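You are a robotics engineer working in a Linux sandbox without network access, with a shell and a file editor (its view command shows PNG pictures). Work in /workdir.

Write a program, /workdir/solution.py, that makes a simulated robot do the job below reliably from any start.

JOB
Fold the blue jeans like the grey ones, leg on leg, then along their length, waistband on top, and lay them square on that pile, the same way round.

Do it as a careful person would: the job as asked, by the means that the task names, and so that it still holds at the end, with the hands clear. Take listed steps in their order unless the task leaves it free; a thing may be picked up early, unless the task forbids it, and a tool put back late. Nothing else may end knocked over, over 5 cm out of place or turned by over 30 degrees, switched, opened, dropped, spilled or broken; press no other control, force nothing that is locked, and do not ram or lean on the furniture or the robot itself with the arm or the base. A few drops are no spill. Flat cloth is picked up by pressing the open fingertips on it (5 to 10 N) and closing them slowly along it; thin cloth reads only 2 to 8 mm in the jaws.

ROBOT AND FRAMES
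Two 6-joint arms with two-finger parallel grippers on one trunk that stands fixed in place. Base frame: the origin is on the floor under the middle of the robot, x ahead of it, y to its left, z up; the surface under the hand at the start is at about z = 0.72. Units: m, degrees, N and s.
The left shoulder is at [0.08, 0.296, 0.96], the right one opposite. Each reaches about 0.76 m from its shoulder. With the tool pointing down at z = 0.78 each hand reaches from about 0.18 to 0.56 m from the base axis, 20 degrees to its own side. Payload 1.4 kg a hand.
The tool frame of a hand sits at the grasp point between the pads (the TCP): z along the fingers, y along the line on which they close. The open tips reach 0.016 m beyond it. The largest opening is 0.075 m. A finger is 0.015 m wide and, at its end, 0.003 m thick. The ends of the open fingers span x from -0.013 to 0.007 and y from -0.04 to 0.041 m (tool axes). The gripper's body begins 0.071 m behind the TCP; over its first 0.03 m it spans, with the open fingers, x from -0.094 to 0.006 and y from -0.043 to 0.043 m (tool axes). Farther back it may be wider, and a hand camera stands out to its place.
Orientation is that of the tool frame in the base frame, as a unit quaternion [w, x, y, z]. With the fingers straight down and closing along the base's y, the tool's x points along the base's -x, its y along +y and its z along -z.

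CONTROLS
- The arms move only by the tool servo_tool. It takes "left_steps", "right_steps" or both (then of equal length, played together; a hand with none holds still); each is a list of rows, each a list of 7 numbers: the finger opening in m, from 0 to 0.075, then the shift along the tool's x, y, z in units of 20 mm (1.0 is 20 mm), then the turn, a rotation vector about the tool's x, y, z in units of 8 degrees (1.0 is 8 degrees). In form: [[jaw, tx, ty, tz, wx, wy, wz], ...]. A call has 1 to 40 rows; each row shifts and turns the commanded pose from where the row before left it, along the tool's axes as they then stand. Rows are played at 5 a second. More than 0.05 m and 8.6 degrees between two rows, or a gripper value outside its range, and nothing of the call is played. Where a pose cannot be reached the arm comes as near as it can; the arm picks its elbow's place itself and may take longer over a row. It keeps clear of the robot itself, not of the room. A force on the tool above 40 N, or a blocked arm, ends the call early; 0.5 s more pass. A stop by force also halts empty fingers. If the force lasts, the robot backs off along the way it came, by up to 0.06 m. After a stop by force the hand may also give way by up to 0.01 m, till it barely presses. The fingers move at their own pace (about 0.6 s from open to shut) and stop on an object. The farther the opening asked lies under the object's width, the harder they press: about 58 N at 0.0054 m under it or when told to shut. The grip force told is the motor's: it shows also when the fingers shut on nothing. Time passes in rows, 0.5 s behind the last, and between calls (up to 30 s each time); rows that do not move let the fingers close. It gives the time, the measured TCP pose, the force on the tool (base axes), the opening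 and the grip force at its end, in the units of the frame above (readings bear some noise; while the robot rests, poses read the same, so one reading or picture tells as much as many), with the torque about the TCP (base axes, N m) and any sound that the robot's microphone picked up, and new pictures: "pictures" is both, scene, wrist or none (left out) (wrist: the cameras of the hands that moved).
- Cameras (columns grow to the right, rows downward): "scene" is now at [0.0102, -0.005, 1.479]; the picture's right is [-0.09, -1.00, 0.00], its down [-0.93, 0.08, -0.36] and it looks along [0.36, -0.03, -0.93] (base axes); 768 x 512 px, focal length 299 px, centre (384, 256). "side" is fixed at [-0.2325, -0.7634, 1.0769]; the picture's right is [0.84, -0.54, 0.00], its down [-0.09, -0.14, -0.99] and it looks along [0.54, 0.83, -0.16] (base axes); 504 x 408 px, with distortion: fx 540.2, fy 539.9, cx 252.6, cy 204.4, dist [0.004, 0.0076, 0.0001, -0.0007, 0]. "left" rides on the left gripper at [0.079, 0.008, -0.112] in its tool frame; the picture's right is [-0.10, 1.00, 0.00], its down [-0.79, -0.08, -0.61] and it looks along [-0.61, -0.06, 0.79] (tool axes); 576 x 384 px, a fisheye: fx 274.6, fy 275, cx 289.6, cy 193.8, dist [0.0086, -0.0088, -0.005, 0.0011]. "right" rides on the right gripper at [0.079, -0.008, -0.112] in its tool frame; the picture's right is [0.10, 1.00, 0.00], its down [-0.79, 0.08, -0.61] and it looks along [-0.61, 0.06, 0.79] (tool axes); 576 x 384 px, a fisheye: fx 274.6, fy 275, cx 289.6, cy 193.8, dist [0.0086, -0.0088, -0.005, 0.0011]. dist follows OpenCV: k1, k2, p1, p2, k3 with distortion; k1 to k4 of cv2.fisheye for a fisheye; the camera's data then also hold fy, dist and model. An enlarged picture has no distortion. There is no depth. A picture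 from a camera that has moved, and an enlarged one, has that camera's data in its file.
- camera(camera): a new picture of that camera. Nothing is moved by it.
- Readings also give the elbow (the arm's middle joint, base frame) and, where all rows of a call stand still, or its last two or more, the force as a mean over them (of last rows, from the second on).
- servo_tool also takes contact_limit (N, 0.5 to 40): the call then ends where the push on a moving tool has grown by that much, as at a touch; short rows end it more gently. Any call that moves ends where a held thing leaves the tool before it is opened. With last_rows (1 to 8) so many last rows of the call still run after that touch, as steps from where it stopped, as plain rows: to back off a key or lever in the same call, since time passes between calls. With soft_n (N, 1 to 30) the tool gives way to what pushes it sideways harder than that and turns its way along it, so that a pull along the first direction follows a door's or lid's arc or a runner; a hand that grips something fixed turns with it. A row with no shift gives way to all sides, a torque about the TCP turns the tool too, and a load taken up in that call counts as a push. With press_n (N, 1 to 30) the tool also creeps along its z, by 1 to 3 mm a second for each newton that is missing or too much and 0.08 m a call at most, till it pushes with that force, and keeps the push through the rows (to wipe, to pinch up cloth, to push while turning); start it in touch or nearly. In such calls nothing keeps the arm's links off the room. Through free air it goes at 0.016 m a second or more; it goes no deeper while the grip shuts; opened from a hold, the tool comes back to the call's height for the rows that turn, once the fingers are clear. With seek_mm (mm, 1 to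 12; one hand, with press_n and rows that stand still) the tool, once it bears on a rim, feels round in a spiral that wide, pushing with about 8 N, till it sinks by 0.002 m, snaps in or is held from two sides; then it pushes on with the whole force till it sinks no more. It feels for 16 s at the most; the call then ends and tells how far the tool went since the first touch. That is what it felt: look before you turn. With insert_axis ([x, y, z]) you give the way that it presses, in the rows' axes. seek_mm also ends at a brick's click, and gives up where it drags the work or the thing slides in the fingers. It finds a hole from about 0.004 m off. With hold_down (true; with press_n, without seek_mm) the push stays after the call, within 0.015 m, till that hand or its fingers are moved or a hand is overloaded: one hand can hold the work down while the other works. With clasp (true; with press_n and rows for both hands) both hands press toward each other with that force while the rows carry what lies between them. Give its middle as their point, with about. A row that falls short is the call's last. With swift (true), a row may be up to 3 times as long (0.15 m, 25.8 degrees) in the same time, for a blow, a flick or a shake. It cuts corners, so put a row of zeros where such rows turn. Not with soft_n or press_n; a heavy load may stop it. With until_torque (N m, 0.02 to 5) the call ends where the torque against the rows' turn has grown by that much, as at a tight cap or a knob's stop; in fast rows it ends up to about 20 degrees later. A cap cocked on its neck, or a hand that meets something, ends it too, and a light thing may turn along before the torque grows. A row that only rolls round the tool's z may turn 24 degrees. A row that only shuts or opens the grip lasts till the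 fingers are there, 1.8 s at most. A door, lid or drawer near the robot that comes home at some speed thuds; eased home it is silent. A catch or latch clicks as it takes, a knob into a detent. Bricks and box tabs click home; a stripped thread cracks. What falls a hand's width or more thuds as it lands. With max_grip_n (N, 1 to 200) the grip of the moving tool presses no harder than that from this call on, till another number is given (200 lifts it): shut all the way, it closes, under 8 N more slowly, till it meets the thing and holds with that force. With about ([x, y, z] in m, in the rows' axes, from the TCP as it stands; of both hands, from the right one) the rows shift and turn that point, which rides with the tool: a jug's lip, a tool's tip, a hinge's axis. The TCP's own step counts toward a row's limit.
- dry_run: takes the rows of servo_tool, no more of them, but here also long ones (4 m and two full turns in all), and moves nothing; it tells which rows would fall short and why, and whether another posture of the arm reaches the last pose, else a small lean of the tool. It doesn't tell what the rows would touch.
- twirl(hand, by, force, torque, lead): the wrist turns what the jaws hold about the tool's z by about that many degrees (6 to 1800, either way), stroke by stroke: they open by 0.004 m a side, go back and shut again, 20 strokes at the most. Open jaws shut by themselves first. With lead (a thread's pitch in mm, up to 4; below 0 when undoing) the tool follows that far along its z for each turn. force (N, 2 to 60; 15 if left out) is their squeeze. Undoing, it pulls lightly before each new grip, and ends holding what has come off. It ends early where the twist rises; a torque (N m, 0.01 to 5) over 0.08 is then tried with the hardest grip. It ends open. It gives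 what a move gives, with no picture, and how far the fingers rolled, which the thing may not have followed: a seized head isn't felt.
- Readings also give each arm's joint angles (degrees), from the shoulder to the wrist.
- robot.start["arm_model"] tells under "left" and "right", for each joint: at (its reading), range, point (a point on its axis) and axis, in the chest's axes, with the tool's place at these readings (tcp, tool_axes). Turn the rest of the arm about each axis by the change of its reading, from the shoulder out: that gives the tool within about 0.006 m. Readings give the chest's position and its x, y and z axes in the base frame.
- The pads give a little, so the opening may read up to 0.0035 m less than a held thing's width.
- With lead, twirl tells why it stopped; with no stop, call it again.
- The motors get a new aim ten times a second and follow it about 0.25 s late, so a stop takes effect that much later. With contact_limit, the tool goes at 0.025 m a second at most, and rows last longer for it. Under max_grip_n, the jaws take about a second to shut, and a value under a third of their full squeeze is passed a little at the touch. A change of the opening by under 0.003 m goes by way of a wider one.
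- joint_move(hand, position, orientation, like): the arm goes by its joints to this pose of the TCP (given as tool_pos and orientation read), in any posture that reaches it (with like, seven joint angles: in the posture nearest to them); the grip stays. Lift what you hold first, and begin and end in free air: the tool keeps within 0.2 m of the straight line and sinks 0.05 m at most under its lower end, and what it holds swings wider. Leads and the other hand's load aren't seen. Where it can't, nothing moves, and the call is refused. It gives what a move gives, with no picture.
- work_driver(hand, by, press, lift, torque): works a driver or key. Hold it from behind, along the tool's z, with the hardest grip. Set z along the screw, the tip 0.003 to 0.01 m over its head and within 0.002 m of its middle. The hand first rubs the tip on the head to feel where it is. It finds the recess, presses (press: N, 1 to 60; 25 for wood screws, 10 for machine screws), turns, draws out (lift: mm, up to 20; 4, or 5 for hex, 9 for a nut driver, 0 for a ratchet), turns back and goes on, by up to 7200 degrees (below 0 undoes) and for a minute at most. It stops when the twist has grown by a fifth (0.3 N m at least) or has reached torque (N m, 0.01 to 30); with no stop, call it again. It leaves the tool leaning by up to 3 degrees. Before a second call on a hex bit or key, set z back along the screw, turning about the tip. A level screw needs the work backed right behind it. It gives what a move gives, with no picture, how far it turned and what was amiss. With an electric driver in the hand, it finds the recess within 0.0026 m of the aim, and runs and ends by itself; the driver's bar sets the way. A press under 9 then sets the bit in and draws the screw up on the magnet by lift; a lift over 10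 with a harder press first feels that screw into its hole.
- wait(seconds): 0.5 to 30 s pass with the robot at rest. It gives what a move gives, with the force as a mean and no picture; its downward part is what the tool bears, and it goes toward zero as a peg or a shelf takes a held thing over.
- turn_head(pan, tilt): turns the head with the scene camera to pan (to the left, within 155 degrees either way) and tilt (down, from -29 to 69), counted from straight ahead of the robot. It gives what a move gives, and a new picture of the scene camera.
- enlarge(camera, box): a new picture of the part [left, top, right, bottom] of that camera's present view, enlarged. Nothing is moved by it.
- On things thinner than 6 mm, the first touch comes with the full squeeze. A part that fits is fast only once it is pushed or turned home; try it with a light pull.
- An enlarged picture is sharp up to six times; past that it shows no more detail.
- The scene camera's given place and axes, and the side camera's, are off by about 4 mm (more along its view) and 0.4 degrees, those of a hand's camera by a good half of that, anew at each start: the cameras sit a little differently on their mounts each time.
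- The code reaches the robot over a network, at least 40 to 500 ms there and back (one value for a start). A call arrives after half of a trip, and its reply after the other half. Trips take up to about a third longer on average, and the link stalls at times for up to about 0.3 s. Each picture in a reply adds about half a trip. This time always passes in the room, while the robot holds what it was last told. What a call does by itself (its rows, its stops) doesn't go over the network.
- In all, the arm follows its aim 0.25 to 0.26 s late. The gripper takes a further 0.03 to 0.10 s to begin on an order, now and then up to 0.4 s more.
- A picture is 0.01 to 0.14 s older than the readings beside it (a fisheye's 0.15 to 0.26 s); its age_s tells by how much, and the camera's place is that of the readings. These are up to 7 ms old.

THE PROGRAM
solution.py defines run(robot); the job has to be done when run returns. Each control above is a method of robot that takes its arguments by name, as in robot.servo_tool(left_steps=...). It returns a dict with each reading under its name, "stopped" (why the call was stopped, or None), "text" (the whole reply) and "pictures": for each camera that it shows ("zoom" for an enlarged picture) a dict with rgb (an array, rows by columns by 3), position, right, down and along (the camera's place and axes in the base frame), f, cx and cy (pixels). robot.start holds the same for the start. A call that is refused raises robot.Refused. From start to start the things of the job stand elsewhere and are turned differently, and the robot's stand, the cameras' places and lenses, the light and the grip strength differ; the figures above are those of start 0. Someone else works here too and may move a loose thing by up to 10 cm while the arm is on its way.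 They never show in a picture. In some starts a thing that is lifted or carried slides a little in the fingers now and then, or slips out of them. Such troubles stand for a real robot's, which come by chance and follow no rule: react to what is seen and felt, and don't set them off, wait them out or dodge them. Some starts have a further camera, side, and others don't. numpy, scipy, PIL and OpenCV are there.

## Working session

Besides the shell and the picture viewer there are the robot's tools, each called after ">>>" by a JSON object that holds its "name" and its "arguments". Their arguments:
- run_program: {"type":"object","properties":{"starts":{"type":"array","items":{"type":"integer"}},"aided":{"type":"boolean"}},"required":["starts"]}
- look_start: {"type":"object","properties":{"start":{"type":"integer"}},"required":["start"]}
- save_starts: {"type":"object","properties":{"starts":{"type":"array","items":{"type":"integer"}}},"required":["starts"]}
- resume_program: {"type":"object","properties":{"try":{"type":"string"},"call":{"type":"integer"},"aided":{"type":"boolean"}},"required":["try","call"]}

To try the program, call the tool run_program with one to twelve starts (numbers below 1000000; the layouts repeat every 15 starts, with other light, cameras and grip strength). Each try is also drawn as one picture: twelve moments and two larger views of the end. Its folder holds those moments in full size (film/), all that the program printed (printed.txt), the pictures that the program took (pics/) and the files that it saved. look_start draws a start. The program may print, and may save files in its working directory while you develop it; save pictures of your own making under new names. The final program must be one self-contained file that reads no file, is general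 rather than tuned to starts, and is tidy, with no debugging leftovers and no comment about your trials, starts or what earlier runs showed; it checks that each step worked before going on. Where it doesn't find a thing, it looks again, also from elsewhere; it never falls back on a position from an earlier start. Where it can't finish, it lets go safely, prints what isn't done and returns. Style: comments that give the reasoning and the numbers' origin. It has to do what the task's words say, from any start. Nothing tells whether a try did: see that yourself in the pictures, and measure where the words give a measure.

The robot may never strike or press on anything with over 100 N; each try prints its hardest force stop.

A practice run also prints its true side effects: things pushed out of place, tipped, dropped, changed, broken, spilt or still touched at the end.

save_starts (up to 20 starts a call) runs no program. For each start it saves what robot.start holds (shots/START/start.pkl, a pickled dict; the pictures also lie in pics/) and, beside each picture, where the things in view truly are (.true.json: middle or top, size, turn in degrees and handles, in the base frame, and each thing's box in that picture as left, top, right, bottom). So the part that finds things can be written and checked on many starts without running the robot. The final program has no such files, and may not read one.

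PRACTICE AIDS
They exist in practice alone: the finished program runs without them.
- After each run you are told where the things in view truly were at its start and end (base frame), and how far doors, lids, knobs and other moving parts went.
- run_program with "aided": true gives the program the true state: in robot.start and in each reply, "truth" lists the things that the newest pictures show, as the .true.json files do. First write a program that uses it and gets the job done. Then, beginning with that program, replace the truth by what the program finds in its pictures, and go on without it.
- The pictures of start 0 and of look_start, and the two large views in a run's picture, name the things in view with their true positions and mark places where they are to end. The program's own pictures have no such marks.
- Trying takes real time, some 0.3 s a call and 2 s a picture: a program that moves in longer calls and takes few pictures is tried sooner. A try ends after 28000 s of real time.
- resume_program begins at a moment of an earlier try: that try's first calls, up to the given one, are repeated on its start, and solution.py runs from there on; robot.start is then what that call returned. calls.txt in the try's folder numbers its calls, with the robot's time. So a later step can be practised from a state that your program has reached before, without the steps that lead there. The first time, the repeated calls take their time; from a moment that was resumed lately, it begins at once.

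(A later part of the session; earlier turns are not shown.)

```bash
cd /workdir/dev; wc -l *.py | tail -50; cat job.py
```

```text
    26 exp3.py
    23 exp4.py
    28 exp5.py
    28 exp6.py
    23 exp7.py
    43 exp8.py
     7 exp9.py
    43 fake.py
    16 fin.py
    29 fitarm.py
    24 fitarm2.py
    21 fitarm3.py
    17 grid.py
    49 handcal.py
   365 job.py
   211 job_023.py
   223 job_026.py
   300 job_027.py
   323 job_030.py
   173 job_old.py
     6 key.py
    18 kin.py
    14 kin2.py
     8 last.py
    11 mont.py
    13 ov.py
    16 pinchstat.py
    15 reach.py
     8 resume.py
   121 rig.py
   139 see.py
    19 seq.py
    18 stages.py
    16 tband.py
    17 tcorner.py
    10 td.py
    16 tear.py
    24 tflap.py
    70 tilt.py
     7 tl.py
    12 tlay.py
    18 tpile.py
    19 tsee.py
    18 two.py
    21 util.py
    10 wc.py
    16 wg.py
    11 wp.py
    14 wr.py
  3205 total

BASE = {h: P(0.06, 0.3 * SIDE[h], 0) for h in HANDS}
HELD = 0.0022
V = {}
class Again(Exception): pass
def turned(R, axis, deg): return Rot.from_rotvec(np.asarray(axis, float) * np.radians(deg)).as_matrix() @ R
def tilt(R, lean, toward): return turned(R, heading(toward - 90), lean)

def reach(g, h, tip, R, toward=None, most=44, elbow=55):
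    """R leaned as little as needed for the arm to reach tip; and whether it does"""
    if toward is None: toward = bearing(tip - BASE[h])
    if abs(tip[1]) < 0.5 and tip[2] < 0.85: R = tilt(R, np.clip((tip[0] - (0.28 if abs(R[1, 1]) > 0.8 else 0.255)) / 0.002, -25, 0), 0)
    arm = g.hand[h].arm
    for lean in np.arange(0, most + 1, 2.0):
        Rl = tilt(R, lean, toward)
        q, _, bent = arm.ik(tip, Rl, None, elbow)
        if bent < 1: break
    over = q[5] - np.clip(q[5], arm.range[5, 0] + 4, arm.range[5, 1] - 4)
    return turned(Rl, Rl[:, 2], over * -arm.axis[0, 2]), abs(over) + 90 * (bent >= 1)
def pose(g, h, tip, R, **k): return tip, reach(g, h, tip, R, **k)[0]

def look(g, zoom=True, tag='', hands=HANDS):
    g.park(hands)
    r = g.robot.camera(camera='scene'); pic = r['pictures']['scene']
    g.scene = pic
    v = View(pic)
    for t in r.get('truth', []):
        if 'blue' in t['name']: log('TRUE', tag, t['centre'], str(t.get('corners')), t.get('top_z'))
        elif 'grey' in t['name'] and tag in ('flat', 'end'): log('GREY', tag, str({k: x for k, x in t.items() if k != 'box'}))
    if zoom:
        v.zoom = g.zoom(GX[v.blue].min() - 0.05, GX[v.blue].max() + 0.05, GY[v.blue].min() - 0.05, GY[v.blue].max() + 0.05)
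    return v

class Grip:
    """hold: where the inner fingertip starts; end: the way to the outer finger; edges: (point, way out, tolerance).
    With a roll it is a scoop (the inner finger stays), without one a pleat (both fingers move)."""
    def __init__(self, hold, end, axes, edges, jaw, roll=0, force=4.5, squeeze=None, least=0.002, most=1, puff=0):
        self.hold, self.end, self.axes, self.edges, self.jaw, self.roll, self.force = hold, end, axes, edges, jaw, roll, force
        self.squeeze = force if squeeze is None else squeeze; self.least, self.most, self.puff = least, most, puff
        self.shift = np.zeros(3); self.offset = np.zeros(3); self.trim = 0.0; self.tries = 0
    def centre(self, a=0):
        """between the fingertips when the jaws are shut by the share a"""
        r = np.radians(self.roll); left = 1 - a if self.roll else 1
        return self.hold + self.jaw / 2 * left * (self.end * np.cos(r) + up(np.sin(r)))
    @property
    def R(self):
        return self.axes(self.centre() + self.shift, lambda R: turned(R, np.cross(up(1), self.end), self.roll + self.trim))

def settle(g, grips):
    todo = dict(grips)
    for k in range(4):
        R = {h: q.R for h, q in todo.items()}; at = {h: q.centre() + q.shift for h, q in todo.items()}
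        for h, q in todo.items(): g.hand[h].jaw = q.jaw
        g.go(**{h: (at[h] + up(0.04), R[h]) for h in todo}, tag='', step=0.035 if k == 0 else 0.014)
        paths = {h: [(at[h] + up(z), R[h]) for z in (0.025, 0.014, 0.006, 0, 0, 0, 0)] for h in todo}
        r = g.play(paths, None, {h: [up(-f * q.force) for f in (0, 0, 0, 0, 0.6, 1, 1)] for h, q in todo.items()}, pictures='wrist')
        if r['stopped']:
            for q in todo.values(): q.shift += up(0.003)
            continue
        for h, q in list(todo.items()):
            seen = g.tip(h)[0] - q.centre()
            heel = 0 if q.roll else 0.007 * g.tip(h)[1][:, 0] + up(q.puff)
            errors = [edge_ahead(r['pictures'][h], point + seen + heel, way, 0.006, 0.05) for point, way, _ in q.edges]
            torque = float(np.dot(r[h + '_ft_torque'], np.cross(q.end, up(1))))
            trim = 12 * max(0, 0.1 - torque) if q.roll else -V['K'] * torque
            raw = list(errors)
            if q.tries and not q.roll: errors[0] = min(errors[0], 0)
            log('  settle', h[0], raw, 'F', r[h + '_force'], 'tq %.2f trim %.1f' % (torque, q.trim), 'err', ((seen - q.shift) * 1000).round(0), 'lean %.0f' % np.degrees(np.arccos(-g.tip(h)[1][2, 2])))
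            q.trim = np.clip(q.trim + trim, -7, 7)
            fix = sum(e * way for e, (_, way, _) in zip(errors, q.edges))
            q.offset = (seen + fix) * P(1, 1, 0)
            if all(abs(e) < tol for e, (_, _, tol) in zip(errors, q.edges)) and (k or abs(trim) < 1.5) or k == 3:
                del todo[h]; q.last = turned(R[h], np.cross(up(1), q.end), trim / 2)
            else: q.shift += 0.8 * fix * min(1, 0.03 / (np.linalg.norm(fix) + 1e-6))
            if np.linalg.norm(q.shift) > 0.055: raise Again('the cloth is not where it was seen')
        if not todo: break

def shut(g, grips, speed=0.006):
    n = int(np.ceil(max(q.jaw for q in grips.values()) / speed))
    u = np.r_[np.arange(1, n + 1) / n, 1, 1]
    paths = {h: [(q.centre(a) + q.shift + up(0.0003 * (k % 2)), q.last) for k, a in enumerate(u)] for h, q in grips.items()}
    g.play(paths, {h: list(q.jaw * (1 - u)) for h, q in grips.items()}, {h: [up(-q.squeeze)] * len(u) for h, q in grips.items()}, pictures='wrist')
    for h, q in grips.items(): q.held = paths[h][-1][0]

def pinch(g, grips):
    g.unpark(list(grips))
    todo = dict(grips)
    for attempt in range(6):
        settle(g, todo); shut(g, todo)
        w = [g.last[h + '_gripper_width'] for h in todo]; F = [g.last[h + '_force'][2] for h in todo]
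        for h in todo: g.hand[h].jaw = 0
        g.go(**{h: (q.held + up(0.02), q.last) for h, q in todo.items()}, step=0.008, rest=1, tag='')
        log('  w', list(todo), w, F, [g.last[h + '_gripper_width'] for h in todo], [g.last[h + '_grip_force'] for h in todo])
        width = {h: g.last[h + '_gripper_width'] for h in todo}
        todo = {h: q for h, q in todo.items() if not q.least <= width[h] <= q.most}
        if not todo: return
        log('  MISS', list(todo))
        g.still(list(todo), [0.02, 0.04], tag='')
        for h, q in todo.items():
            q.tries += 1
            if width[h] > q.most:
                q.hold = q.hold + 0.005 * q.end; q.most += 0.001
                continue
            q.force = min(q.force + 1, 6.5)
            if not q.roll:
                q.squeeze = q.force
                q.hold = q.hold - (0.003, 0.003, -0.004, 0.006, -0.004, 0)[attempt] * q.edges[0][1] - q.end * (0.006, 0.006, -0.008, 0.006, 0.006, 0)[attempt]
            if attempt >= 2: q.least = min(q.least, max(0.002, 0.7 * q.least))
    raise Again('no grip')

def let_go(g):
    g.still(HANDS, [0.05] * 4, tag='')
    g.go(**{h: (P(*g.hand[h].aim[0][:2], max(g.hand[h].aim[0][2], 0.86)), g.hand[h].aim[1]) for h in HANDS}, tag='')

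def release(g, goals, ahead, gap, nudge, rise=0.003):
    """open a little and push ahead, which rolls the turned-back edge out"""
    n = max(1, int(np.ceil(nudge / 0.012)))
    steps = [(0.0005, 0), (0.001, 0), (0.0015, 0)] + [(nudge * (i + 1) / n, rise * (i + 1) / n) for i in range(n)] + [(nudge + 0.004, z) for z in (0.015, 0.04, 0.07)]
    paths = {h: [(p + ahead * a + up(z), R) for a, z in steps] for h, (p, R) in goals.items()}
    g.play(paths, {h: [gap / 2] + [gap] * (len(steps) - 2) + [max(gap, 0.05)] for h in goals})

def fold_legs(g, sh):
    edge = lambda s: sh.across(sh.s0 + s)[1] - sh.mid
    spot = lambda s, t, z=0.003: sh.at(sh.s0 + s, sh.mid + t, z)
    yaw = sh.head + 90; jaw = V['jaw']
    grips = {}; S = {}; T = {}
    for h, sign, gap in (('left', -1, V['sl']), ('right', 1, V['sr'])):
        t = edge(0.02 if sign < 0 else sh.length - 0.025) - 0.025
        end = sh.along(sh.mid + t)[int(sign > 0)] - sh.s0
        s = end - sign * gap
        y = yaw + (np.degrees(np.arctan2(edge(s + 0.02) - edge(s - 0.02), 0.04)) if sign < 0 else 0)
        out = heading(y - sign * 90); e = edge(s - 0.01 * (sign > 0))
        edges = [(spot(s, e), heading(y), 0.004), (spot(end, t), sign * sh.S, 0.008)][:1 + (gap < 0.12)]
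        grips[h] = Grip(spot(s, e) - heading(y) * V['inset'] - out * jaw / 2, out, lambda p, rolled, h=h, y=y: rolled(reach(g, h, p, tool_axes(y, 20, y), y, 24)[0]),
                        edges, jaw, force=5, least=V['least'], puff=V['puff'] if sign < 0 else 0.003)
        S[h], T[h] = s - sign * jaw / 2, e - V['inset'] + 0.006
    pinch(g, grips)
    log('  off', grips['left'].offset, grips['right'].offset)
    J = lambda h, t, z, pull: spot(S[h] - SIDE[h] * pull, t, z) + grips[h].offset
    land = {h: min(T[h] - d, J(h, 0, 0, 0)[0] - V['adv'] - 0.232) for h, d in (('left', V['dl']), ('right', V['dr']))}
    final = {h: tool_axes(y, V['lm'], -90 * SIDE[h]) for h, y in (('left', yaw - V['YL']), ('right', yaw + V['YR']))}
    room = lambda p: np.clip((p[0] - 0.27) / 0.0025, 0, V['fmax'])
    end = {h: reach(g, h, p, tilt(final[h], room(p), 0), 0)[0] for h in HANDS for p in [J(h, -land[h] - V['adv'], 0.01, 0)]}
    R0 = {h: g.hand[h].aim[1] for h in HANDS}
    def Rm(h, u, p):
        lean0 = np.degrees(np.arcsin(R0[h][0, 2])); lean = min(room(p), lean0 + u * V['frate'])
        return reach(g, h, p, tilt(blend((0, tilt(R0[h], -lean0, 0)), (0, final[h]), min(1, u * 1.3))[1], lean, 0), 0)[0]
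    pl, pr = V['pl'], V['pr']
    L = [(J('left', T['left'] - 0.02, 0.05, 0.01), R0['left'])]; R = [(J('right', T['right'] - 0.022, 0.06, pr), R0['right'])]
    ts = [(0.7, 0.115), (0.36, 0.135), (0.0, 0.125), (-0.35, 0.105), (-0.65, 0.075), (-0.9, 0.045)]
    for k, (th, (t, z)) in enumerate(zip([45, 70, 92, 110, 130, 152], ts)):
        c, s = np.cos(np.radians(th)), np.sin(np.radians(th)); u = (k + 1) / 6
        rl = (T['left'] - 0.012) * (1 - u) + land['left'] * u
        p = J('left', rl * c, 0.003 + 0.95 * rl * s, pl); L.append((p, Rm('left', u, p)))
        p = J('right', t * (T['right'] * 0.87 if t > 0 else land['right']), z * V['hr'], pr); R.append((p, Rm('right', u, p)))
    g.go(left=L + [(J('left', -land['left'], V['z'], pl), end['left'])], right=R + [(J('right', -land['right'], V['z'], pr), end['right'])], tag='down', step=0.025, rest=1)
    g.go(**{h: (J(h, -land[h], V['z'], V['pull']), end[h]) for h in HANDS}, tag='tight', step=0.008, rest=1)
    goal = {h: (J(h, -land[h] - V['adv'], V['z'], V['pull']), end[h]) for h in HANDS}
    g.go(**goal, tag='adv', step=0.008, rest=1)
    goal = {h: (J(h, -land[h] - V['adv'], 0.012, 0), end[h]) for h in HANDS}
    g.go(**goal, tag='', step=0.008)
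    release(g, goal, -sh.T, 0.04, 0)

def find_ear(pic, sh):
    return dog_ear(pic, sh.at(sh.s0 + 0.12, sh.across(sh.s0 + 0.15).mean(), 0.018), 0.18, sh)

def turn_corner(g, sh, zoom, ear, corner):
    end, head = ear; offset = np.zeros(3); u = heading(head); yaw = head + 90
    tip = ear_corner(zoom, end + u * 0.02, head, 0.085)
    if tip is None: tip = end + heading(yaw) * 0.027
    g.unpark(['left'])
    r = g.go(left=pose(g, 'left', tip + up(0.06) + heading(yaw) * 0.005, tool_axes(yaw)), jaw=0.075, rest=2, opts=dict(pictures='wrist'))
    close = ear_corner(r['pictures']['left'], tip, head, 0.065)
    log('  ear', end, head, 'tip', tip, 'wrist', close)
    if close is not None: offset = close - tip
    depth = V['cd']
    edge = (tip + offset) * P(1, 1, 0) - heading(yaw) * V['ci'] + up(TABLE + V['cz'])
    axes = lambda p, rolled: reach(g, 'left', p, rolled(tool_axes(yaw)), yaw)[0]
    q = Grip(edge - u * depth, u, axes, [], V['cj'], V['cr'], V['cf'], V['cs'], 0.0018)
    pinch(g, {'left': q})
    goal = corner + sh.S * V['ci'] + sh.T * V['cb'] + offset * V['co'] + up(0.018)
    d = goal - q.held; r = np.linalg.norm(d[:2]) / 2; turn = sh.head + 180 - yaw
    way = [pose(g, 'left', q.held + d * a / 2 + up(z * r * V['ch']), tilt(tool_axes(yaw + turn * a / 2), 13 * (1 - a), head + 180 + turn * a / 2))
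           for a, z in [(0.1, 0.35), (0.4, 0.7), (0.8, 0.88), (1.2, 0.85), (1.55, 0.62), (1.8, 0.35), (2.0, 0.0)]]
    r = g.go(left=way[:2], step=0.02, tag='', rest=1, opts=dict(pictures='both'))
    dragged = sh.s1 - Shape(View(r['pictures']['scene']).blue, sh.head).s1
    log('  dragged', dragged)
    if 0.012 < dragged < 0.1:
        g.go(left=[way[0], (q.held + up(0.008), q.last)], step=0.02, tag='')
        raise Again('the corner took the cloth under it along')
    g.go(left=way[2:], step=0.02, tag='corner', rest=1, opts=dict(pictures='both'))
    release(g, {'left': way[-1]}, -sh.T, 0.03, 0.02)

def flap_of(zoom, sh):
    """for each hand's part of the leg: where to start the stroke, or nothing"""
    ss = sh.s0 + np.arange(0.20, 0.62, 0.001); tt = np.arange(0.0, 0.12, 0.001)
    near, far = (np.polyval(np.polyfit(ss[::20], e, 1), ss) for e in np.transpose([sh.across(s) for s in ss[::20]]))
    pts = ss[:, None, None] * sh.S + (near[:, None] + tt)[..., None] * sh.T + up(TABLE + 0.008)
    light = sample(zoom, np.log(zoom['rgb'][..., 2].astype(np.float32) + 5), pts)
    light = np.nan_to_num(light, nan=np.nanmedian(light))
    dark = cv2.GaussianBlur(light, (0, 0), sigmaX=4, sigmaY=6) - cv2.GaussianBlur(light, (0, 0), sigmaX=1, sigmaY=6)
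    dark[(tt < 0.022) | (tt > (far - near)[:, None] - 0.05)] = 0
    spots = {}
    for h, k in (('left', 70), ('right', 340)):
        part = dark[k - 60:k + 60]
        strength, inside = np.median(part.max(1)), np.median(tt[part.argmax(1)])
        log('  flap', h, strength, inside)
        if strength > 0.06: spots[h] = sh.at(ss[k], min(near[k] + 2 * inside + V['fm'], far[k] - 0.02), 0.005)
    return spots

def spread(g, spots, way):
    roll = V['sroll']; n = 6; along = way * np.cos(np.radians(roll)) + up(np.sin(np.radians(roll)))
    R = {h: reach(g, h, p + way * 0.03, tool_axes(bearing(-way) - 90 * SIDE[h], roll, bearing(way)), -90 * SIDE[h])[0] for h, p in spots.items()}
    g.unpark(list(spots))
    g.go(**{h: (p + up(0.045), R[h]) for h, p in spots.items()}, jaw=0.005, tag='')
    gaps = [0.005] * 5 + list(np.linspace(0.005, 0.075, n + 1)[1:]) + [0.075] * 4
    lift = [0.025, 0.012, 0.004, 0, 0] + [0] * (n + 1) + [0.008, 0.025, 0.045]
    paths = {h: [(p + along * gap / 2 + up(z), R[h]) for gap, z in zip(gaps, lift)] for h, p in spots.items()}
    push = [0, 0, 0, 0.5] + [1] * (n + 2) + [0] * 3
    g.play(paths, {h: gaps for h in spots}, {h: [up(-f * V['sforce']) for f in push] for h in spots}, pictures='wrist')

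def end_grip(g, h, sh, t, sign, depth, jaw, roll, least, R=None):
    end = sh.S * sign; yaw = sh.head + 90
    edge = sh.at(sh.along(t)[int(sign > 0)], t, 0.003)
    return Grip(edge - end * depth, end, lambda p, rolled: reach(g, h, p, rolled(tool_axes(yaw) if R is None else R), yaw if R is None else None)[0], [(edge, end, 0.005)], jaw, roll, 4, V['sq'], least)

def swing(g, h, start, goal, yaw, hover):
    d = goal - start; r = np.linalg.norm(d[:2]) / 2; ahead = bearing(d)
    way = []
    for a, z in [(0.1, 0.3), (0.4, 0.65), (0.8, 0.88), (1.2, 0.85), (1.55, 0.62), (1.8, 0.35), (2.0, 0.0)]:
        p = start + d * a / 2 + up(max(z * r, hover) if a > 1 else z * r)
        way.append(pose(g, h, p, tilt(tool_axes(yaw), 15 * (1 - a), ahead), toward=ahead if a > 1 and h == 'left' else None, most=50))
    return way

def fold_hems(g, sh, shorten):
    q = end_grip(g, 'right', sh, sh.across(sh.s1 - 0.03).mean(), 1, V['dh'], 0.055, V['rh'], 0.003)
    pinch(g, {'right': q})
    goal = q.held - sh.S * 2 * (shorten - V['dh'] + 0.018) + up(V['zh'])
    way = swing(g, 'right', q.held, goal, sh.head + 90, 0)
    g.go(right=way, step=0.025, tag='hems', rest=1)
    release(g, {'right': way[-1]}, -sh.S, V['oh'], V['nh'])

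def legs_shape(mask, head):
    sh = Shape(mask, head)
    for _ in range(2):
        ss = sh.s1 - np.linspace(0.03, 0.28, 16)
        sh = Shape(mask, sh.head + np.degrees(np.polyfit(ss, [sh.across(s)[0] for s in ss], 1)[0]))
    return sh

def canted(yaw, cant): return tool_axes(yaw, cant, yaw + 180)

def carry_plan(g, end, head, pile):
    """(degrees that the wrist falls short, half turn of the hand or none)"""
    S = heading(head); plans = []
    for flip in (0, 180):
        take = reach(g, 'right', end - S * 0.04 + up(0.01), turned(canted(head + 90 + flip, V['cant'] * flip / 180), heading(head + 90), V['rc']), most=24)[1]
        lay = reach(g, 'right', pile.centre - heading(pile.head) * pile.length / 2 + up(0.98), tool_axes(pile.head + 90 + flip), pile.head, elbow=42)[1]
        plans.append((max(take, lay), flip))
    return min(plans)

def fold_length(g, sh, pile):
    length = 2 * pile.length + 0.005
    t = sh.across(sh.s0 + 0.025).mean(); back = V['back']
    near_edge = lambda sh: np.median([sh.across(s)[0] for s in sh.s1 - np.linspace(0.03, 0.28, 9)])
    side = t - near_edge(sh) + V['tw']
    q = end_grip(g, 'left', sh, t, -1, V['dw'], V['jw'], V['rw'], 0.004); q.most = V['most']
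    pinch(g, {'left': q})
    pulled = 0; legs = sh
    def pull(d):
        p = q.held - sh.S * (pulled + d + 0.01) + sh.T * (d > 0.1) * d * V['ob'] + up(0.02)
        g.go(left=pose(g, 'left', p, q.last, toward=sh.head + 180, most=50), step=0.02, tag='pull', rest=1)
        return pulled + d, legs_shape(look(g, hands=['right'], tag='pulled').blue, legs.head)
    hem = sh.at(sh.s1, sh.across(sh.s1 - 0.03).mean())
    beside = (pile.points - hem) @ sh.T
    gap = ((pile.points - hem) @ sh.S)[(beside > -0.03) & (beside < 0.075)].min(initial=1)
    log('  gap %.3f' % gap)
    if gap < 0.065: pulled, legs = pull(0.08 - gap)
    for attempt in range(4):
        extra = legs.s1 - sh.at(sh.s0 - pulled, t) @ legs.S - length
        log('  extra %.3f head %.1f' % (extra, legs.head))
        if extra < 0.07: break
        if attempt == 3: raise Again('hems')
        fold_hems(g, legs, sh.length - length)
        legs = legs_shape(look(g, hands=['right'], tag='hems').blue, legs.head)
    def landing(legs):
        near = near_edge(legs)
        return legs.at(legs.along(near + 0.09)[1] - back, near + side, 0.025)
    goal = landing(legs); yaw = legs.head + 90; plans = []
    for d in np.arange(0, 0.36 - pulled, 0.025):
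        p = goal - legs.S * d
        if reach(g, 'left', p + legs.S * V['nw'], tool_axes(yaw), legs.head, 26, 50)[1]: continue
        plans.append((max(carry_plan(g, p + legs.S * back - legs.T * 0.025 - up(0.025), legs.head, pile)[0], V['short']), d))
        if plans[-1][0] <= V['short']: break
    d = min(plans)[1] if plans else 0.36 - pulled
    log('  pull %.3f' % d, str(np.round(plans, 2).tolist()))
    if d: pulled, legs = pull(d)
    goal = landing(legs); yaw = legs.head + 90
    log('  side %.3f' % side, 'goal', goal, 'head %.1f' % legs.head)
    way = swing(g, 'left', g.hand['left'].aim[0] - up(0.02), goal, yaw, 0.02)
    goal = pose(g, 'left', goal, tilt(tool_axes(yaw), V['lw'], legs.head), toward=legs.head, most=50)
    g.go(left=way + [goal], step=0.025, tag='waist', rest=2, opts=dict(pictures='both'))
    release(g, {'left': goal}, legs.S, V['ow'], V['nw'])

def carry(g, sh, pile):
    near, far = np.median([sh.across(s) for s in sh.s0 + sh.length * np.linspace(0.15, 0.6, 9)], axis=0)
    middle = (near + far) / 2; t = middle - V['tc']
    depth = V['dc']; size = sh.along(t)[1] - sh.s0; hang = size - depth
    short, flip = carry_plan(g, sh.at(sh.s0 + size, t), sh.head, pile)
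    yaw = sh.head + 90 + flip
    log('  near far', near, far, 'end', sh.across(sh.s1 - 0.03), 't', t, 'short', short, 'flip', flip)
    q = end_grip(g, 'right', sh, t, 1, depth, 0.075, V['rc'], 0.007, canted(yaw, V['cant'] * flip / 180))
    pinch(g, {'right': q})
    p0 = q.held; cant = np.degrees(np.arcsin(q.last[2, 0])); arm = g.hand['right'].arm
    log('  cant', cant, 'q', g.last['right_joint angles'])
    held = lambda p, yaw, lean, toward=None: pose(g, 'right', p, tilt(tool_axes(yaw), lean, yaw + 90 + flip), toward=toward, elbow=43)
    way = [held(p0 - sh.S * a * hang + up(z), yaw, 15, sh.head + 180 if flip else None) for a, z in [(0.05, 0.04), (0.2, 0.55 * hang), (0.25, hang), (0.1, hang + 0.05)]]
    g.go(right=way, step=0.022, tag='lift', opts=dict(pictures='both'))
    top = 0.054; comb = V['comb']
    def laying(centre, head):
        D = heading(head); final = centre + D * (size / 2 - depth + V['fo']) - heading(head + 90) * V['tc'] + up(TABLE + top)
        steps = [(1.0, 1.15), (0.98, 0.97 - comb * 2), (0.7, 0.85), (0.42, 0.62), (0.18, 0.33), (0, 0)]
        return [held(final - D * a * (hang + comb) + up(z * hang + 0.012), head + 90 + flip, 0, pile.head) for a, z in steps]
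    centre, head = pile.centre + heading(pile.head + 90) * 0.005, pile.head - V['cw'] * flip / 180
    down = laying(centre, head)
    polar = lambda p, R: P(np.linalg.norm((p - BASE['right'])[:2]), arm.azimuth(p), p[2], split(R, arm.azimuth(p))[0])
    a, b = polar(*way[-1]), polar(*down[0]); over = []
    for u in np.linspace(0, 1, 7)[1:-1]:
        r, az, z, y = a + (b - a) * u
        over.append(held(BASE['right'] + heading(az) * min(r, 0.36 + (a[0] - 0.36) * (1 - u) ** 3) + up(z + (b[2] - z) * u), y, 15 * (1 - u)))
    g.go(right=over + down[:1], step=0.022, turn=6, tag='over', rest=5, opts=dict(pictures='both'))
    for attempt in range(3):
        r = g.go(right=down[1:], step=0.02, tag='laid', rest=2, opts=dict(pictures='both'))
        off, skew = misfit(r['pictures']['scene'], pile, size, far - near)
        log('  misfit', off, skew)
        if attempt == 2 or (np.linalg.norm(off) < V['mo'] and abs(skew) < V['ms']): break
        centre, head = centre - 0.8 * off, head - 0.7 * skew
        back, down = down[-2::-1], laying(centre, head)
        g.go(right=back, step=0.022, tag='')
        g.go(right=down[0], step=0.015, rest=4, tag='')
    D = heading(head)
    p, R = down[-1]
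    g.play({'right': [(p + D * a + up(z), R) for a, z in [(0.005, 0), (0.012, 0), (0.02, 0), (0.028, 0.002), (0.032, 0.01), (0.034, 0.035), (0.034, 0.07), (0.034, 0.10)]]}, {'right': [0.015, 0.03, 0.045, 0.06, 0.075, 0.075, 0.075, 0.075]})

class Pile:
    def __init__(self, v):
        m, face, b = find_pile(v.pic, v.blue, v.wood)
        self.points = np.stack([GX[face], GY[face], 0 * GX[face]], -1)
        c, wh, a = cv2.minAreaRect(self.points[:, :2].astype(np.float32))
        self.centre, self.length = P(*c, 0), max(wh) + 0.022
        head = (a + 90 * (wh[0] < wh[1]) + 90) % 180 - 90
        d = np.stack([GX, GY, 0 * GX], -1) - self.centre
        along, across = d @ heading(head), d @ heading(head + 90)
        ends = [np.percentile(b[(np.abs(sign * along - (max(wh) / 2 - 0.022)) < 0.016) & (np.abs(across) < 0.04)], 25) for sign in (1, -1)]
        self.ends = ends; self.tint = np.median(b[face])
        self.head = head if ends[0] < ends[1] else head - 180

def misfit(pic, pile, length, width):
    """how far the bundle's middle lies from the pile's, and by what angle it is turned; from its edge and end that face the camera"""
    v = View(pic, TABLE + 0.068)
    sh = Shape(largest(opened(v.blue & (v.b > (pile.tint + v.level) / 2), 0.004)), pile.head)
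    ss = sh.s0 + np.linspace(0.035, 0.16, 11)
    slope, left = np.polyfit(ss - sh.s0 - length / 2, [sh.across(s, 0.003)[1] for s in ss], 1)
    t = left - slope * length / 2 - 0.02
    near = sh.along(t)[0] + slope * (width / 2 - 0.02)
    return (sh.at(near + length / 2, left - width / 2) - pile.centre) * P(1, 1, 0), np.degrees(np.arctan(slope))
```

```bash
cd /workdir/dev; cat base.py rig.py
```

```text
import time
import numpy as np
import cv2
from scipy.spatial.transform import Rotation as Rot, Slerp
from scipy.optimize import least_squares

HANDS = ("left", "right")
DOWN = np.diag([-1.0, 1.0, -1.0])

def rot_of(q):
    return Rot.from_quat([q[1], q[2], q[3], q[0]]).as_matrix()

def rz(deg):
    return Rot.from_euler("z", deg, degrees=True).as_matrix()

def tool_axes(yaw=0.0, lean=0.0, toward=0.0):
    """down, turned by yaw about the vertical, then tips leaned by `lean` toward heading `toward`."""
    a = np.radians(toward)
    axis = np.array([np.sin(a), -np.cos(a), 0.0])
    return Rot.from_rotvec(axis * np.radians(lean)).as_matrix() @ rz(yaw) @ DOWN

def bearing(v): return np.degrees(np.arctan2(v[1], v[0]))

def split(R, near):
    """yaw (the one within half a turn of near) and lean (a rotation vector) of the tool"""
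    axis = np.cross([0, 0, -1.0], R[:, 2]); size = np.linalg.norm(axis)
    lean = axis * np.arctan2(size, -R[2, 2]) / max(size, 1e-9)
    yaw = bearing((Rot.from_rotvec(-lean).as_matrix() @ R @ DOWN)[:, 0])
    return near + (yaw - near + 180) % 360 - 180, lean

class Arm:
    def __init__(self, start, hand):
        m = start["arm_model"][hand]
        self.use = [0, 1, 3, 4, 5, 6]
        c = np.array(start["chest position"]); A = np.array(start["chest axes"]).T
        self.at = np.array(m["at"])[self.use]
        self.range = np.array(m["range"])[self.use]
        self.point = np.array(m["point"])[self.use] @ A.T + c
        self.axis = np.array(m["axis"])[self.use] @ A.T
        self.axis /= np.linalg.norm(self.axis, axis=1)[:, None]
        self.tcp = A @ np.array(m["tcp"]) + c
        self.axes = Rot.from_matrix(A @ np.array(m["tool_axes"]).T).as_matrix()
    def fk(self, q, full=False):
        Rs = Rot.from_rotvec(self.axis * np.radians(q - self.at)[:, None]).as_matrix()
        R = np.eye(3); t = np.zeros(3); pts = []; axs = []
        for Ri, p, a in zip(Rs, self.point, self.axis):
            pts.append(R @ p + t); axs.append(R @ a)
            t = t + R @ (p - Ri @ p); R = R @ Ri
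        if full:
            return R @ self.tcp + t, R @ self.axes, np.array(pts), np.array(axs)
        return R @ self.tcp + t, R @ self.axes
    def azimuth(self, p):
        return bearing(p - self.point[0])
    def ik(self, p, R, q0=None, elbow=42.0):
        lo, hi = self.range[:, 0] + 4, self.range[:, 1] - 4
        lo[2] = elbow
        if q0 is None:
            az = self.azimuth(p)
            q0 = [az * self.axis[0, 2], 30, 90, 50, 90, (split(R, az)[0] - az) * -self.axis[0, 2]]
            lo[5], hi[5] = -270, 270
        q = np.array(q0, float)
        q = np.clip(q, lo, hi); w = 0.03
        for _ in range(60):
            pp, RR, pts, axs = self.fk(q, True)
            e = np.r_[p - pp - TIP * RR[:, 2], w * Rot.from_matrix(R @ RR.T).as_rotvec()]
            J = np.r_[np.cross(axs, pp + TIP * RR[:, 2] - pts).T, w * axs.T]
            free = np.ones(6, bool)
            for _ in range(4):
                Jf = J * free
                dq = np.degrees(np.linalg.solve(Jf.T @ Jf + 1e-5 * np.eye(6), Jf.T @ e))
                stuck = ((q <= lo) & (dq < 0)) | ((q >= hi) & (dq > 0))
                if not stuck.any(): break
                free &= ~stuck
            q = np.clip(q + dq * min(1, 15 / (np.abs(dq).max() + 1e-9)), lo, hi)
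            if np.abs(dq).max() < 0.01: break
        return q, np.linalg.norm(e[:3]), np.degrees(np.linalg.norm(e[3:]) / w)

def project(pic, pts):
    d = np.asarray(pts, float) - pic["position"]
    x, y, z = d @ np.asarray(pic["right"]), d @ np.asarray(pic["down"]), d @ np.asarray(pic["along"])
    fx, fy = pic["f"], pic.get("fy", pic["f"])
    if pic.get("model") == "fisheye":
        r = np.hypot(x, y) + 1e-12
        th = np.arctan2(r, z); k = pic["dist"]
        s = th * (1 + k[0] * th**2 + k[1] * th**4 + k[2] * th**6 + k[3] * th**8) / r
    else:
        s = 1 / np.maximum(z, 1e-6)
    return np.stack([pic["cx"] + fx * x * s, pic["cy"] + fy * y * s], -1)

def blueness(rgb):
    f = cv2.GaussianBlur(rgb.astype(np.float32), (0, 0), 0.7) + 3
    return np.log(f[..., 2] / f[..., 0])

def sample(pic, img, pts):
    uv = project(pic, pts).astype(np.float32) - 0.5
    return cv2.remap(img, uv[..., 0], uv[..., 1], cv2.INTER_LINEAR, borderValue=float("nan"))

def edge_ahead(pic, tip, out, half=0.01, span=0.06):
    u = np.arange(-span, span, 0.0005); v = np.linspace(-half, half, 9)
    side = np.cross([0, 0, 1.0], out)
    b = sample(pic, blueness(pic["rgb"]), tip + u[:, None, None] * out + v[None, :, None] * side)
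    b = np.nanmedian(b, 1)
    wood = b < -0.3
    cost = np.cumsum(wood) + (np.sum(~wood) - np.cumsum(~wood))
    return u[np.argmin(cost)]

np.set_printoptions(precision=4, suppress=True, linewidth=200)
TABLE = 0.72
TIP = 0.016
LAG = np.array([0.35, 1.35, 1.0, 1.2, 0.6, 1.0])
STIFF = np.array([80.0, 80, 80, 20, 10, 10])
SIDE = {'left': 1, 'right': -1}
def log(*a):
    open('log.txt','a').write(' '.join(str(np.round(x,4)) if isinstance(x,(float,list,np.ndarray)) and np.asarray(x).dtype.kind=='f' else str(x) for x in a)+'\n')
def P(*a): return np.array(a, float)
def angle_between(A, B):
    return np.degrees(Rot.from_matrix(A.T @ B).magnitude())
def blend(a, b, t):
    return (a[0] + (b[0] - a[0]) * t, Rot.from_rotvec(Rot.from_matrix(b[1] @ a[1].T).as_rotvec() * t).as_matrix() @ a[1])

class Hand:
    def __init__(self, start, name):
        self.name = name
        self.arm = Arm(start, name)
        self.sent = (np.array(start[name + "_tool_pos"]), rot_of(start[name + "_orientation"]))
        self.q = np.array(start[name + "_joint angles"])[self.arm.use]
        self.aim = (self.sent[0] + TIP * self.sent[1][:, 2], self.sent[1])
        self.slack = np.zeros(6)
        self.push = np.zeros(3)
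        w = start[name + "_gripper_width"]
        self.jaw = 0.0 if start[name + "_grip_force"] > 10 else min(w, 0.075)
    def command(self, pose):
        q, miss, bent = self.arm.ik(pose[0], pose[1], self.q)
        if miss > 0.005 and miss > getattr(self,'worst',0)+0.005: self.worst=miss; log('   !! ik miss', self.name, pose[0], round(miss, 4), q.round(0))
        self.slack = np.clip(self.slack + np.clip((q - self.q) / 0.3, -1, 1), -1, 1)
        self.q, self.aim = q, pose
        p, R, pts, axs = self.arm.fk(q, True)
        load = np.degrees(np.cross(axs, pose[0] - pts) @ self.push / STIFF)
        qc = np.clip(q + LAG * self.slack + load, self.arm.range[:, 0] + 1, self.arm.range[:, 1] - 1)
        return self.arm.fk(qc)
    def row(self, pose):
        (p0, R0), self.sent = self.sent, pose
        return [float(self.jaw), *(R0.T @ (pose[0] - p0) / 0.02).tolist(), *(np.degrees(Rot.from_matrix(R0.T @ pose[1]).as_rotvec()) / 8).tolist()]

class Rig:
    def __init__(self, robot):
        self.robot = robot
        self.last = robot.start
        self.parked = set()
        self.hand = {h: Hand(robot.start, h) for h in HANDS}
    def tip(self, h):
        R = rot_of(self.last[h + "_orientation"])
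        return np.array(self.last[h + "_tool_pos"]) + TIP * R[:, 2], R
    def report(self, tag, hands=HANDS):
        r = self.last
        for h in hands:
            p, R = self.tip(h); a = self.hand[h].aim
            log('%-6s t=%.1f %s'%(tag,r['time'],h[0].upper()), p.round(3), 'err', ((p - a[0])*1000).round(0), np.degrees(Rot.from_matrix(R @ a[1].T).as_rotvec()).round(0), 'F', r[h + '_force'], 'w', r[h + '_gripper_width'], r['stopped'] or '')
    def play(self, paths, jaws=None, pushes=None, tag='', **opts):
        rows = {h: [] for h in paths}
        for k in range(len(next(iter(paths.values())))):
            goal = {}
            for h in paths:
                hand = self.hand[h]
                if jaws and h in jaws: hand.jaw = jaws[h][k]
                if pushes and h in pushes: hand.push = pushes[h][k]
                goal[h] = (hand.sent, hand.command(paths[h][k]))
            n = int(np.ceil(max(max(np.linalg.norm(a[0] - b[0]) / 0.048, angle_between(a[1], b[1]) / 8.3, 1) for a, b in goal.values())))
            for h, (a, b) in goal.items():
                rows[h] += [self.hand[h].row(blend(a, b, (i + 1) / n)) for i in range(n)]
        n = len(next(iter(rows.values())))
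        for i in range(0, n, 40):
            self.last = self.robot.servo_tool(**{h + "_steps": r[i:i + 40] for h, r in rows.items()}, **opts)
            extra=[l for l in self.last['text'].split('\n') if l and not l.startswith(('left_','right_','time','chest','head','left joints','right joints','stops so far'))]
            if extra: log('   TEXT', str(extra)[:230])
            if self.last["stopped"] or "out of reach" in self.last["text"]:
                for h in paths:
                    hand = self.hand[h]
                    if not self.last["stopped"] and h + " hand out of reach" not in self.last["text"]: continue
                    hand.aim = self.tip(h)
                    hand.sent = (np.array(self.last[h + "_tool_pos"]), hand.aim[1])
                    hand.q = np.array(self.last[h + "_joint angles"])[hand.arm.use]
                    hand.slack = np.zeros(6); hand.push = np.zeros(3)
                break
        if tag: self.report(tag, paths)
        return self.last
    def go(self, step=0.035, turn=6.5, jaw=None, tag='go', rest=0, opts={}, **ways):
        ways = {h: [self.hand[h].aim] + (w if isinstance(w, list) else [w]) for h, w in ways.items()}
        m = len(next(iter(ways.values())))
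        paths = {h: [] for h in ways}
        ways = {h: [(p, *split(R, self.hand[h].arm.azimuth(p))) for p, R in w] for h, w in ways.items()}
        for k in range(1, m):
            change = {h: [b - a for a, b in zip(w[k - 1], w[k])] for h, w in ways.items()}
            n = max(max(np.linalg.norm(shift) / step, np.hypot(yaw, np.degrees(np.linalg.norm(lean))) / turn) for shift, yaw, lean in change.values())
            n = max(1, int(np.ceil(n - 1e-6)))
            for h, w in ways.items():
                for i in range(1, n + 1):
                    p, yaw, lean = (a + d * i / n for a, d in zip(w[k - 1], change[h]))
                    paths[h].append((p, Rot.from_rotvec(lean).as_matrix() @ tool_axes(yaw)))
        for h in ways:
            paths[h] += paths[h][-1:] * rest
            self.hand[h].push = np.zeros(3)
            if jaw is not None: self.hand[h].jaw = jaw
        return self.play(paths, tag=tag, **opts)
    def still(self, hands, jaws, force=None, tag='still', **opts):
        pushes = None if force is None else {h: [P(0, 0, -f) for f in np.broadcast_to(force, len(jaws))] for h in hands}
        return self.play({h: [self.hand[h].aim] * len(jaws) for h in hands}, {h: jaws for h in hands}, pushes, tag=tag, **opts)
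    def close(self, hands, speed=0.004, to=0.0, tag='close', **opts):
        j0 = max(self.hand[h].jaw for h in hands)
        n = int(np.ceil(abs(j0 - to) / speed))
        jaws = {h: list(np.linspace(self.hand[h].jaw, to, n + 1)[1:]) + [to] * 2 for h in hands}
        paths = {h: [(self.hand[h].aim[0] + P(0, 0, -0.0003 * (k % 2 == 0)), self.hand[h].aim[1]) for k in range(n + 2)] for h in hands}
        return self.play(paths, jaws, tag=tag, **opts)
    def zoom(self, x0, x1, y0, y1, z=0.74):
        pic = self.scene
        uv = project(pic, [[x, y, z] for x in (x0, x1) for y in (y0, y1)])
        b = [int(v) for v in (*np.maximum(uv.min(0),0), *np.minimum(uv.max(0),[767,511]))]
        return self.robot.enlarge(camera='scene', box=b)['pictures']['zoom']
    def park(self, hands=HANDS):
        hands = [h for h in hands if h not in self.parked]
        if hands: self.go(tag='', **{h: [(P(0.33,0.45*SIDE[h],0.95), tool_axes(30*SIDE[h])), (P(0.10, 0.58 * SIDE[h], 0.97), tool_axes(75 * SIDE[h]))] for h in hands})
        self.parked |= set(hands)
    def unpark(self, hands=HANDS):
        hands = [h for h in hands if h in self.parked]
        if hands: self.go(tag='', **{h: (P(0.33,0.45*SIDE[h],0.95), tool_axes(30*SIDE[h])) for h in hands})
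        self.parked -= set(hands)
```

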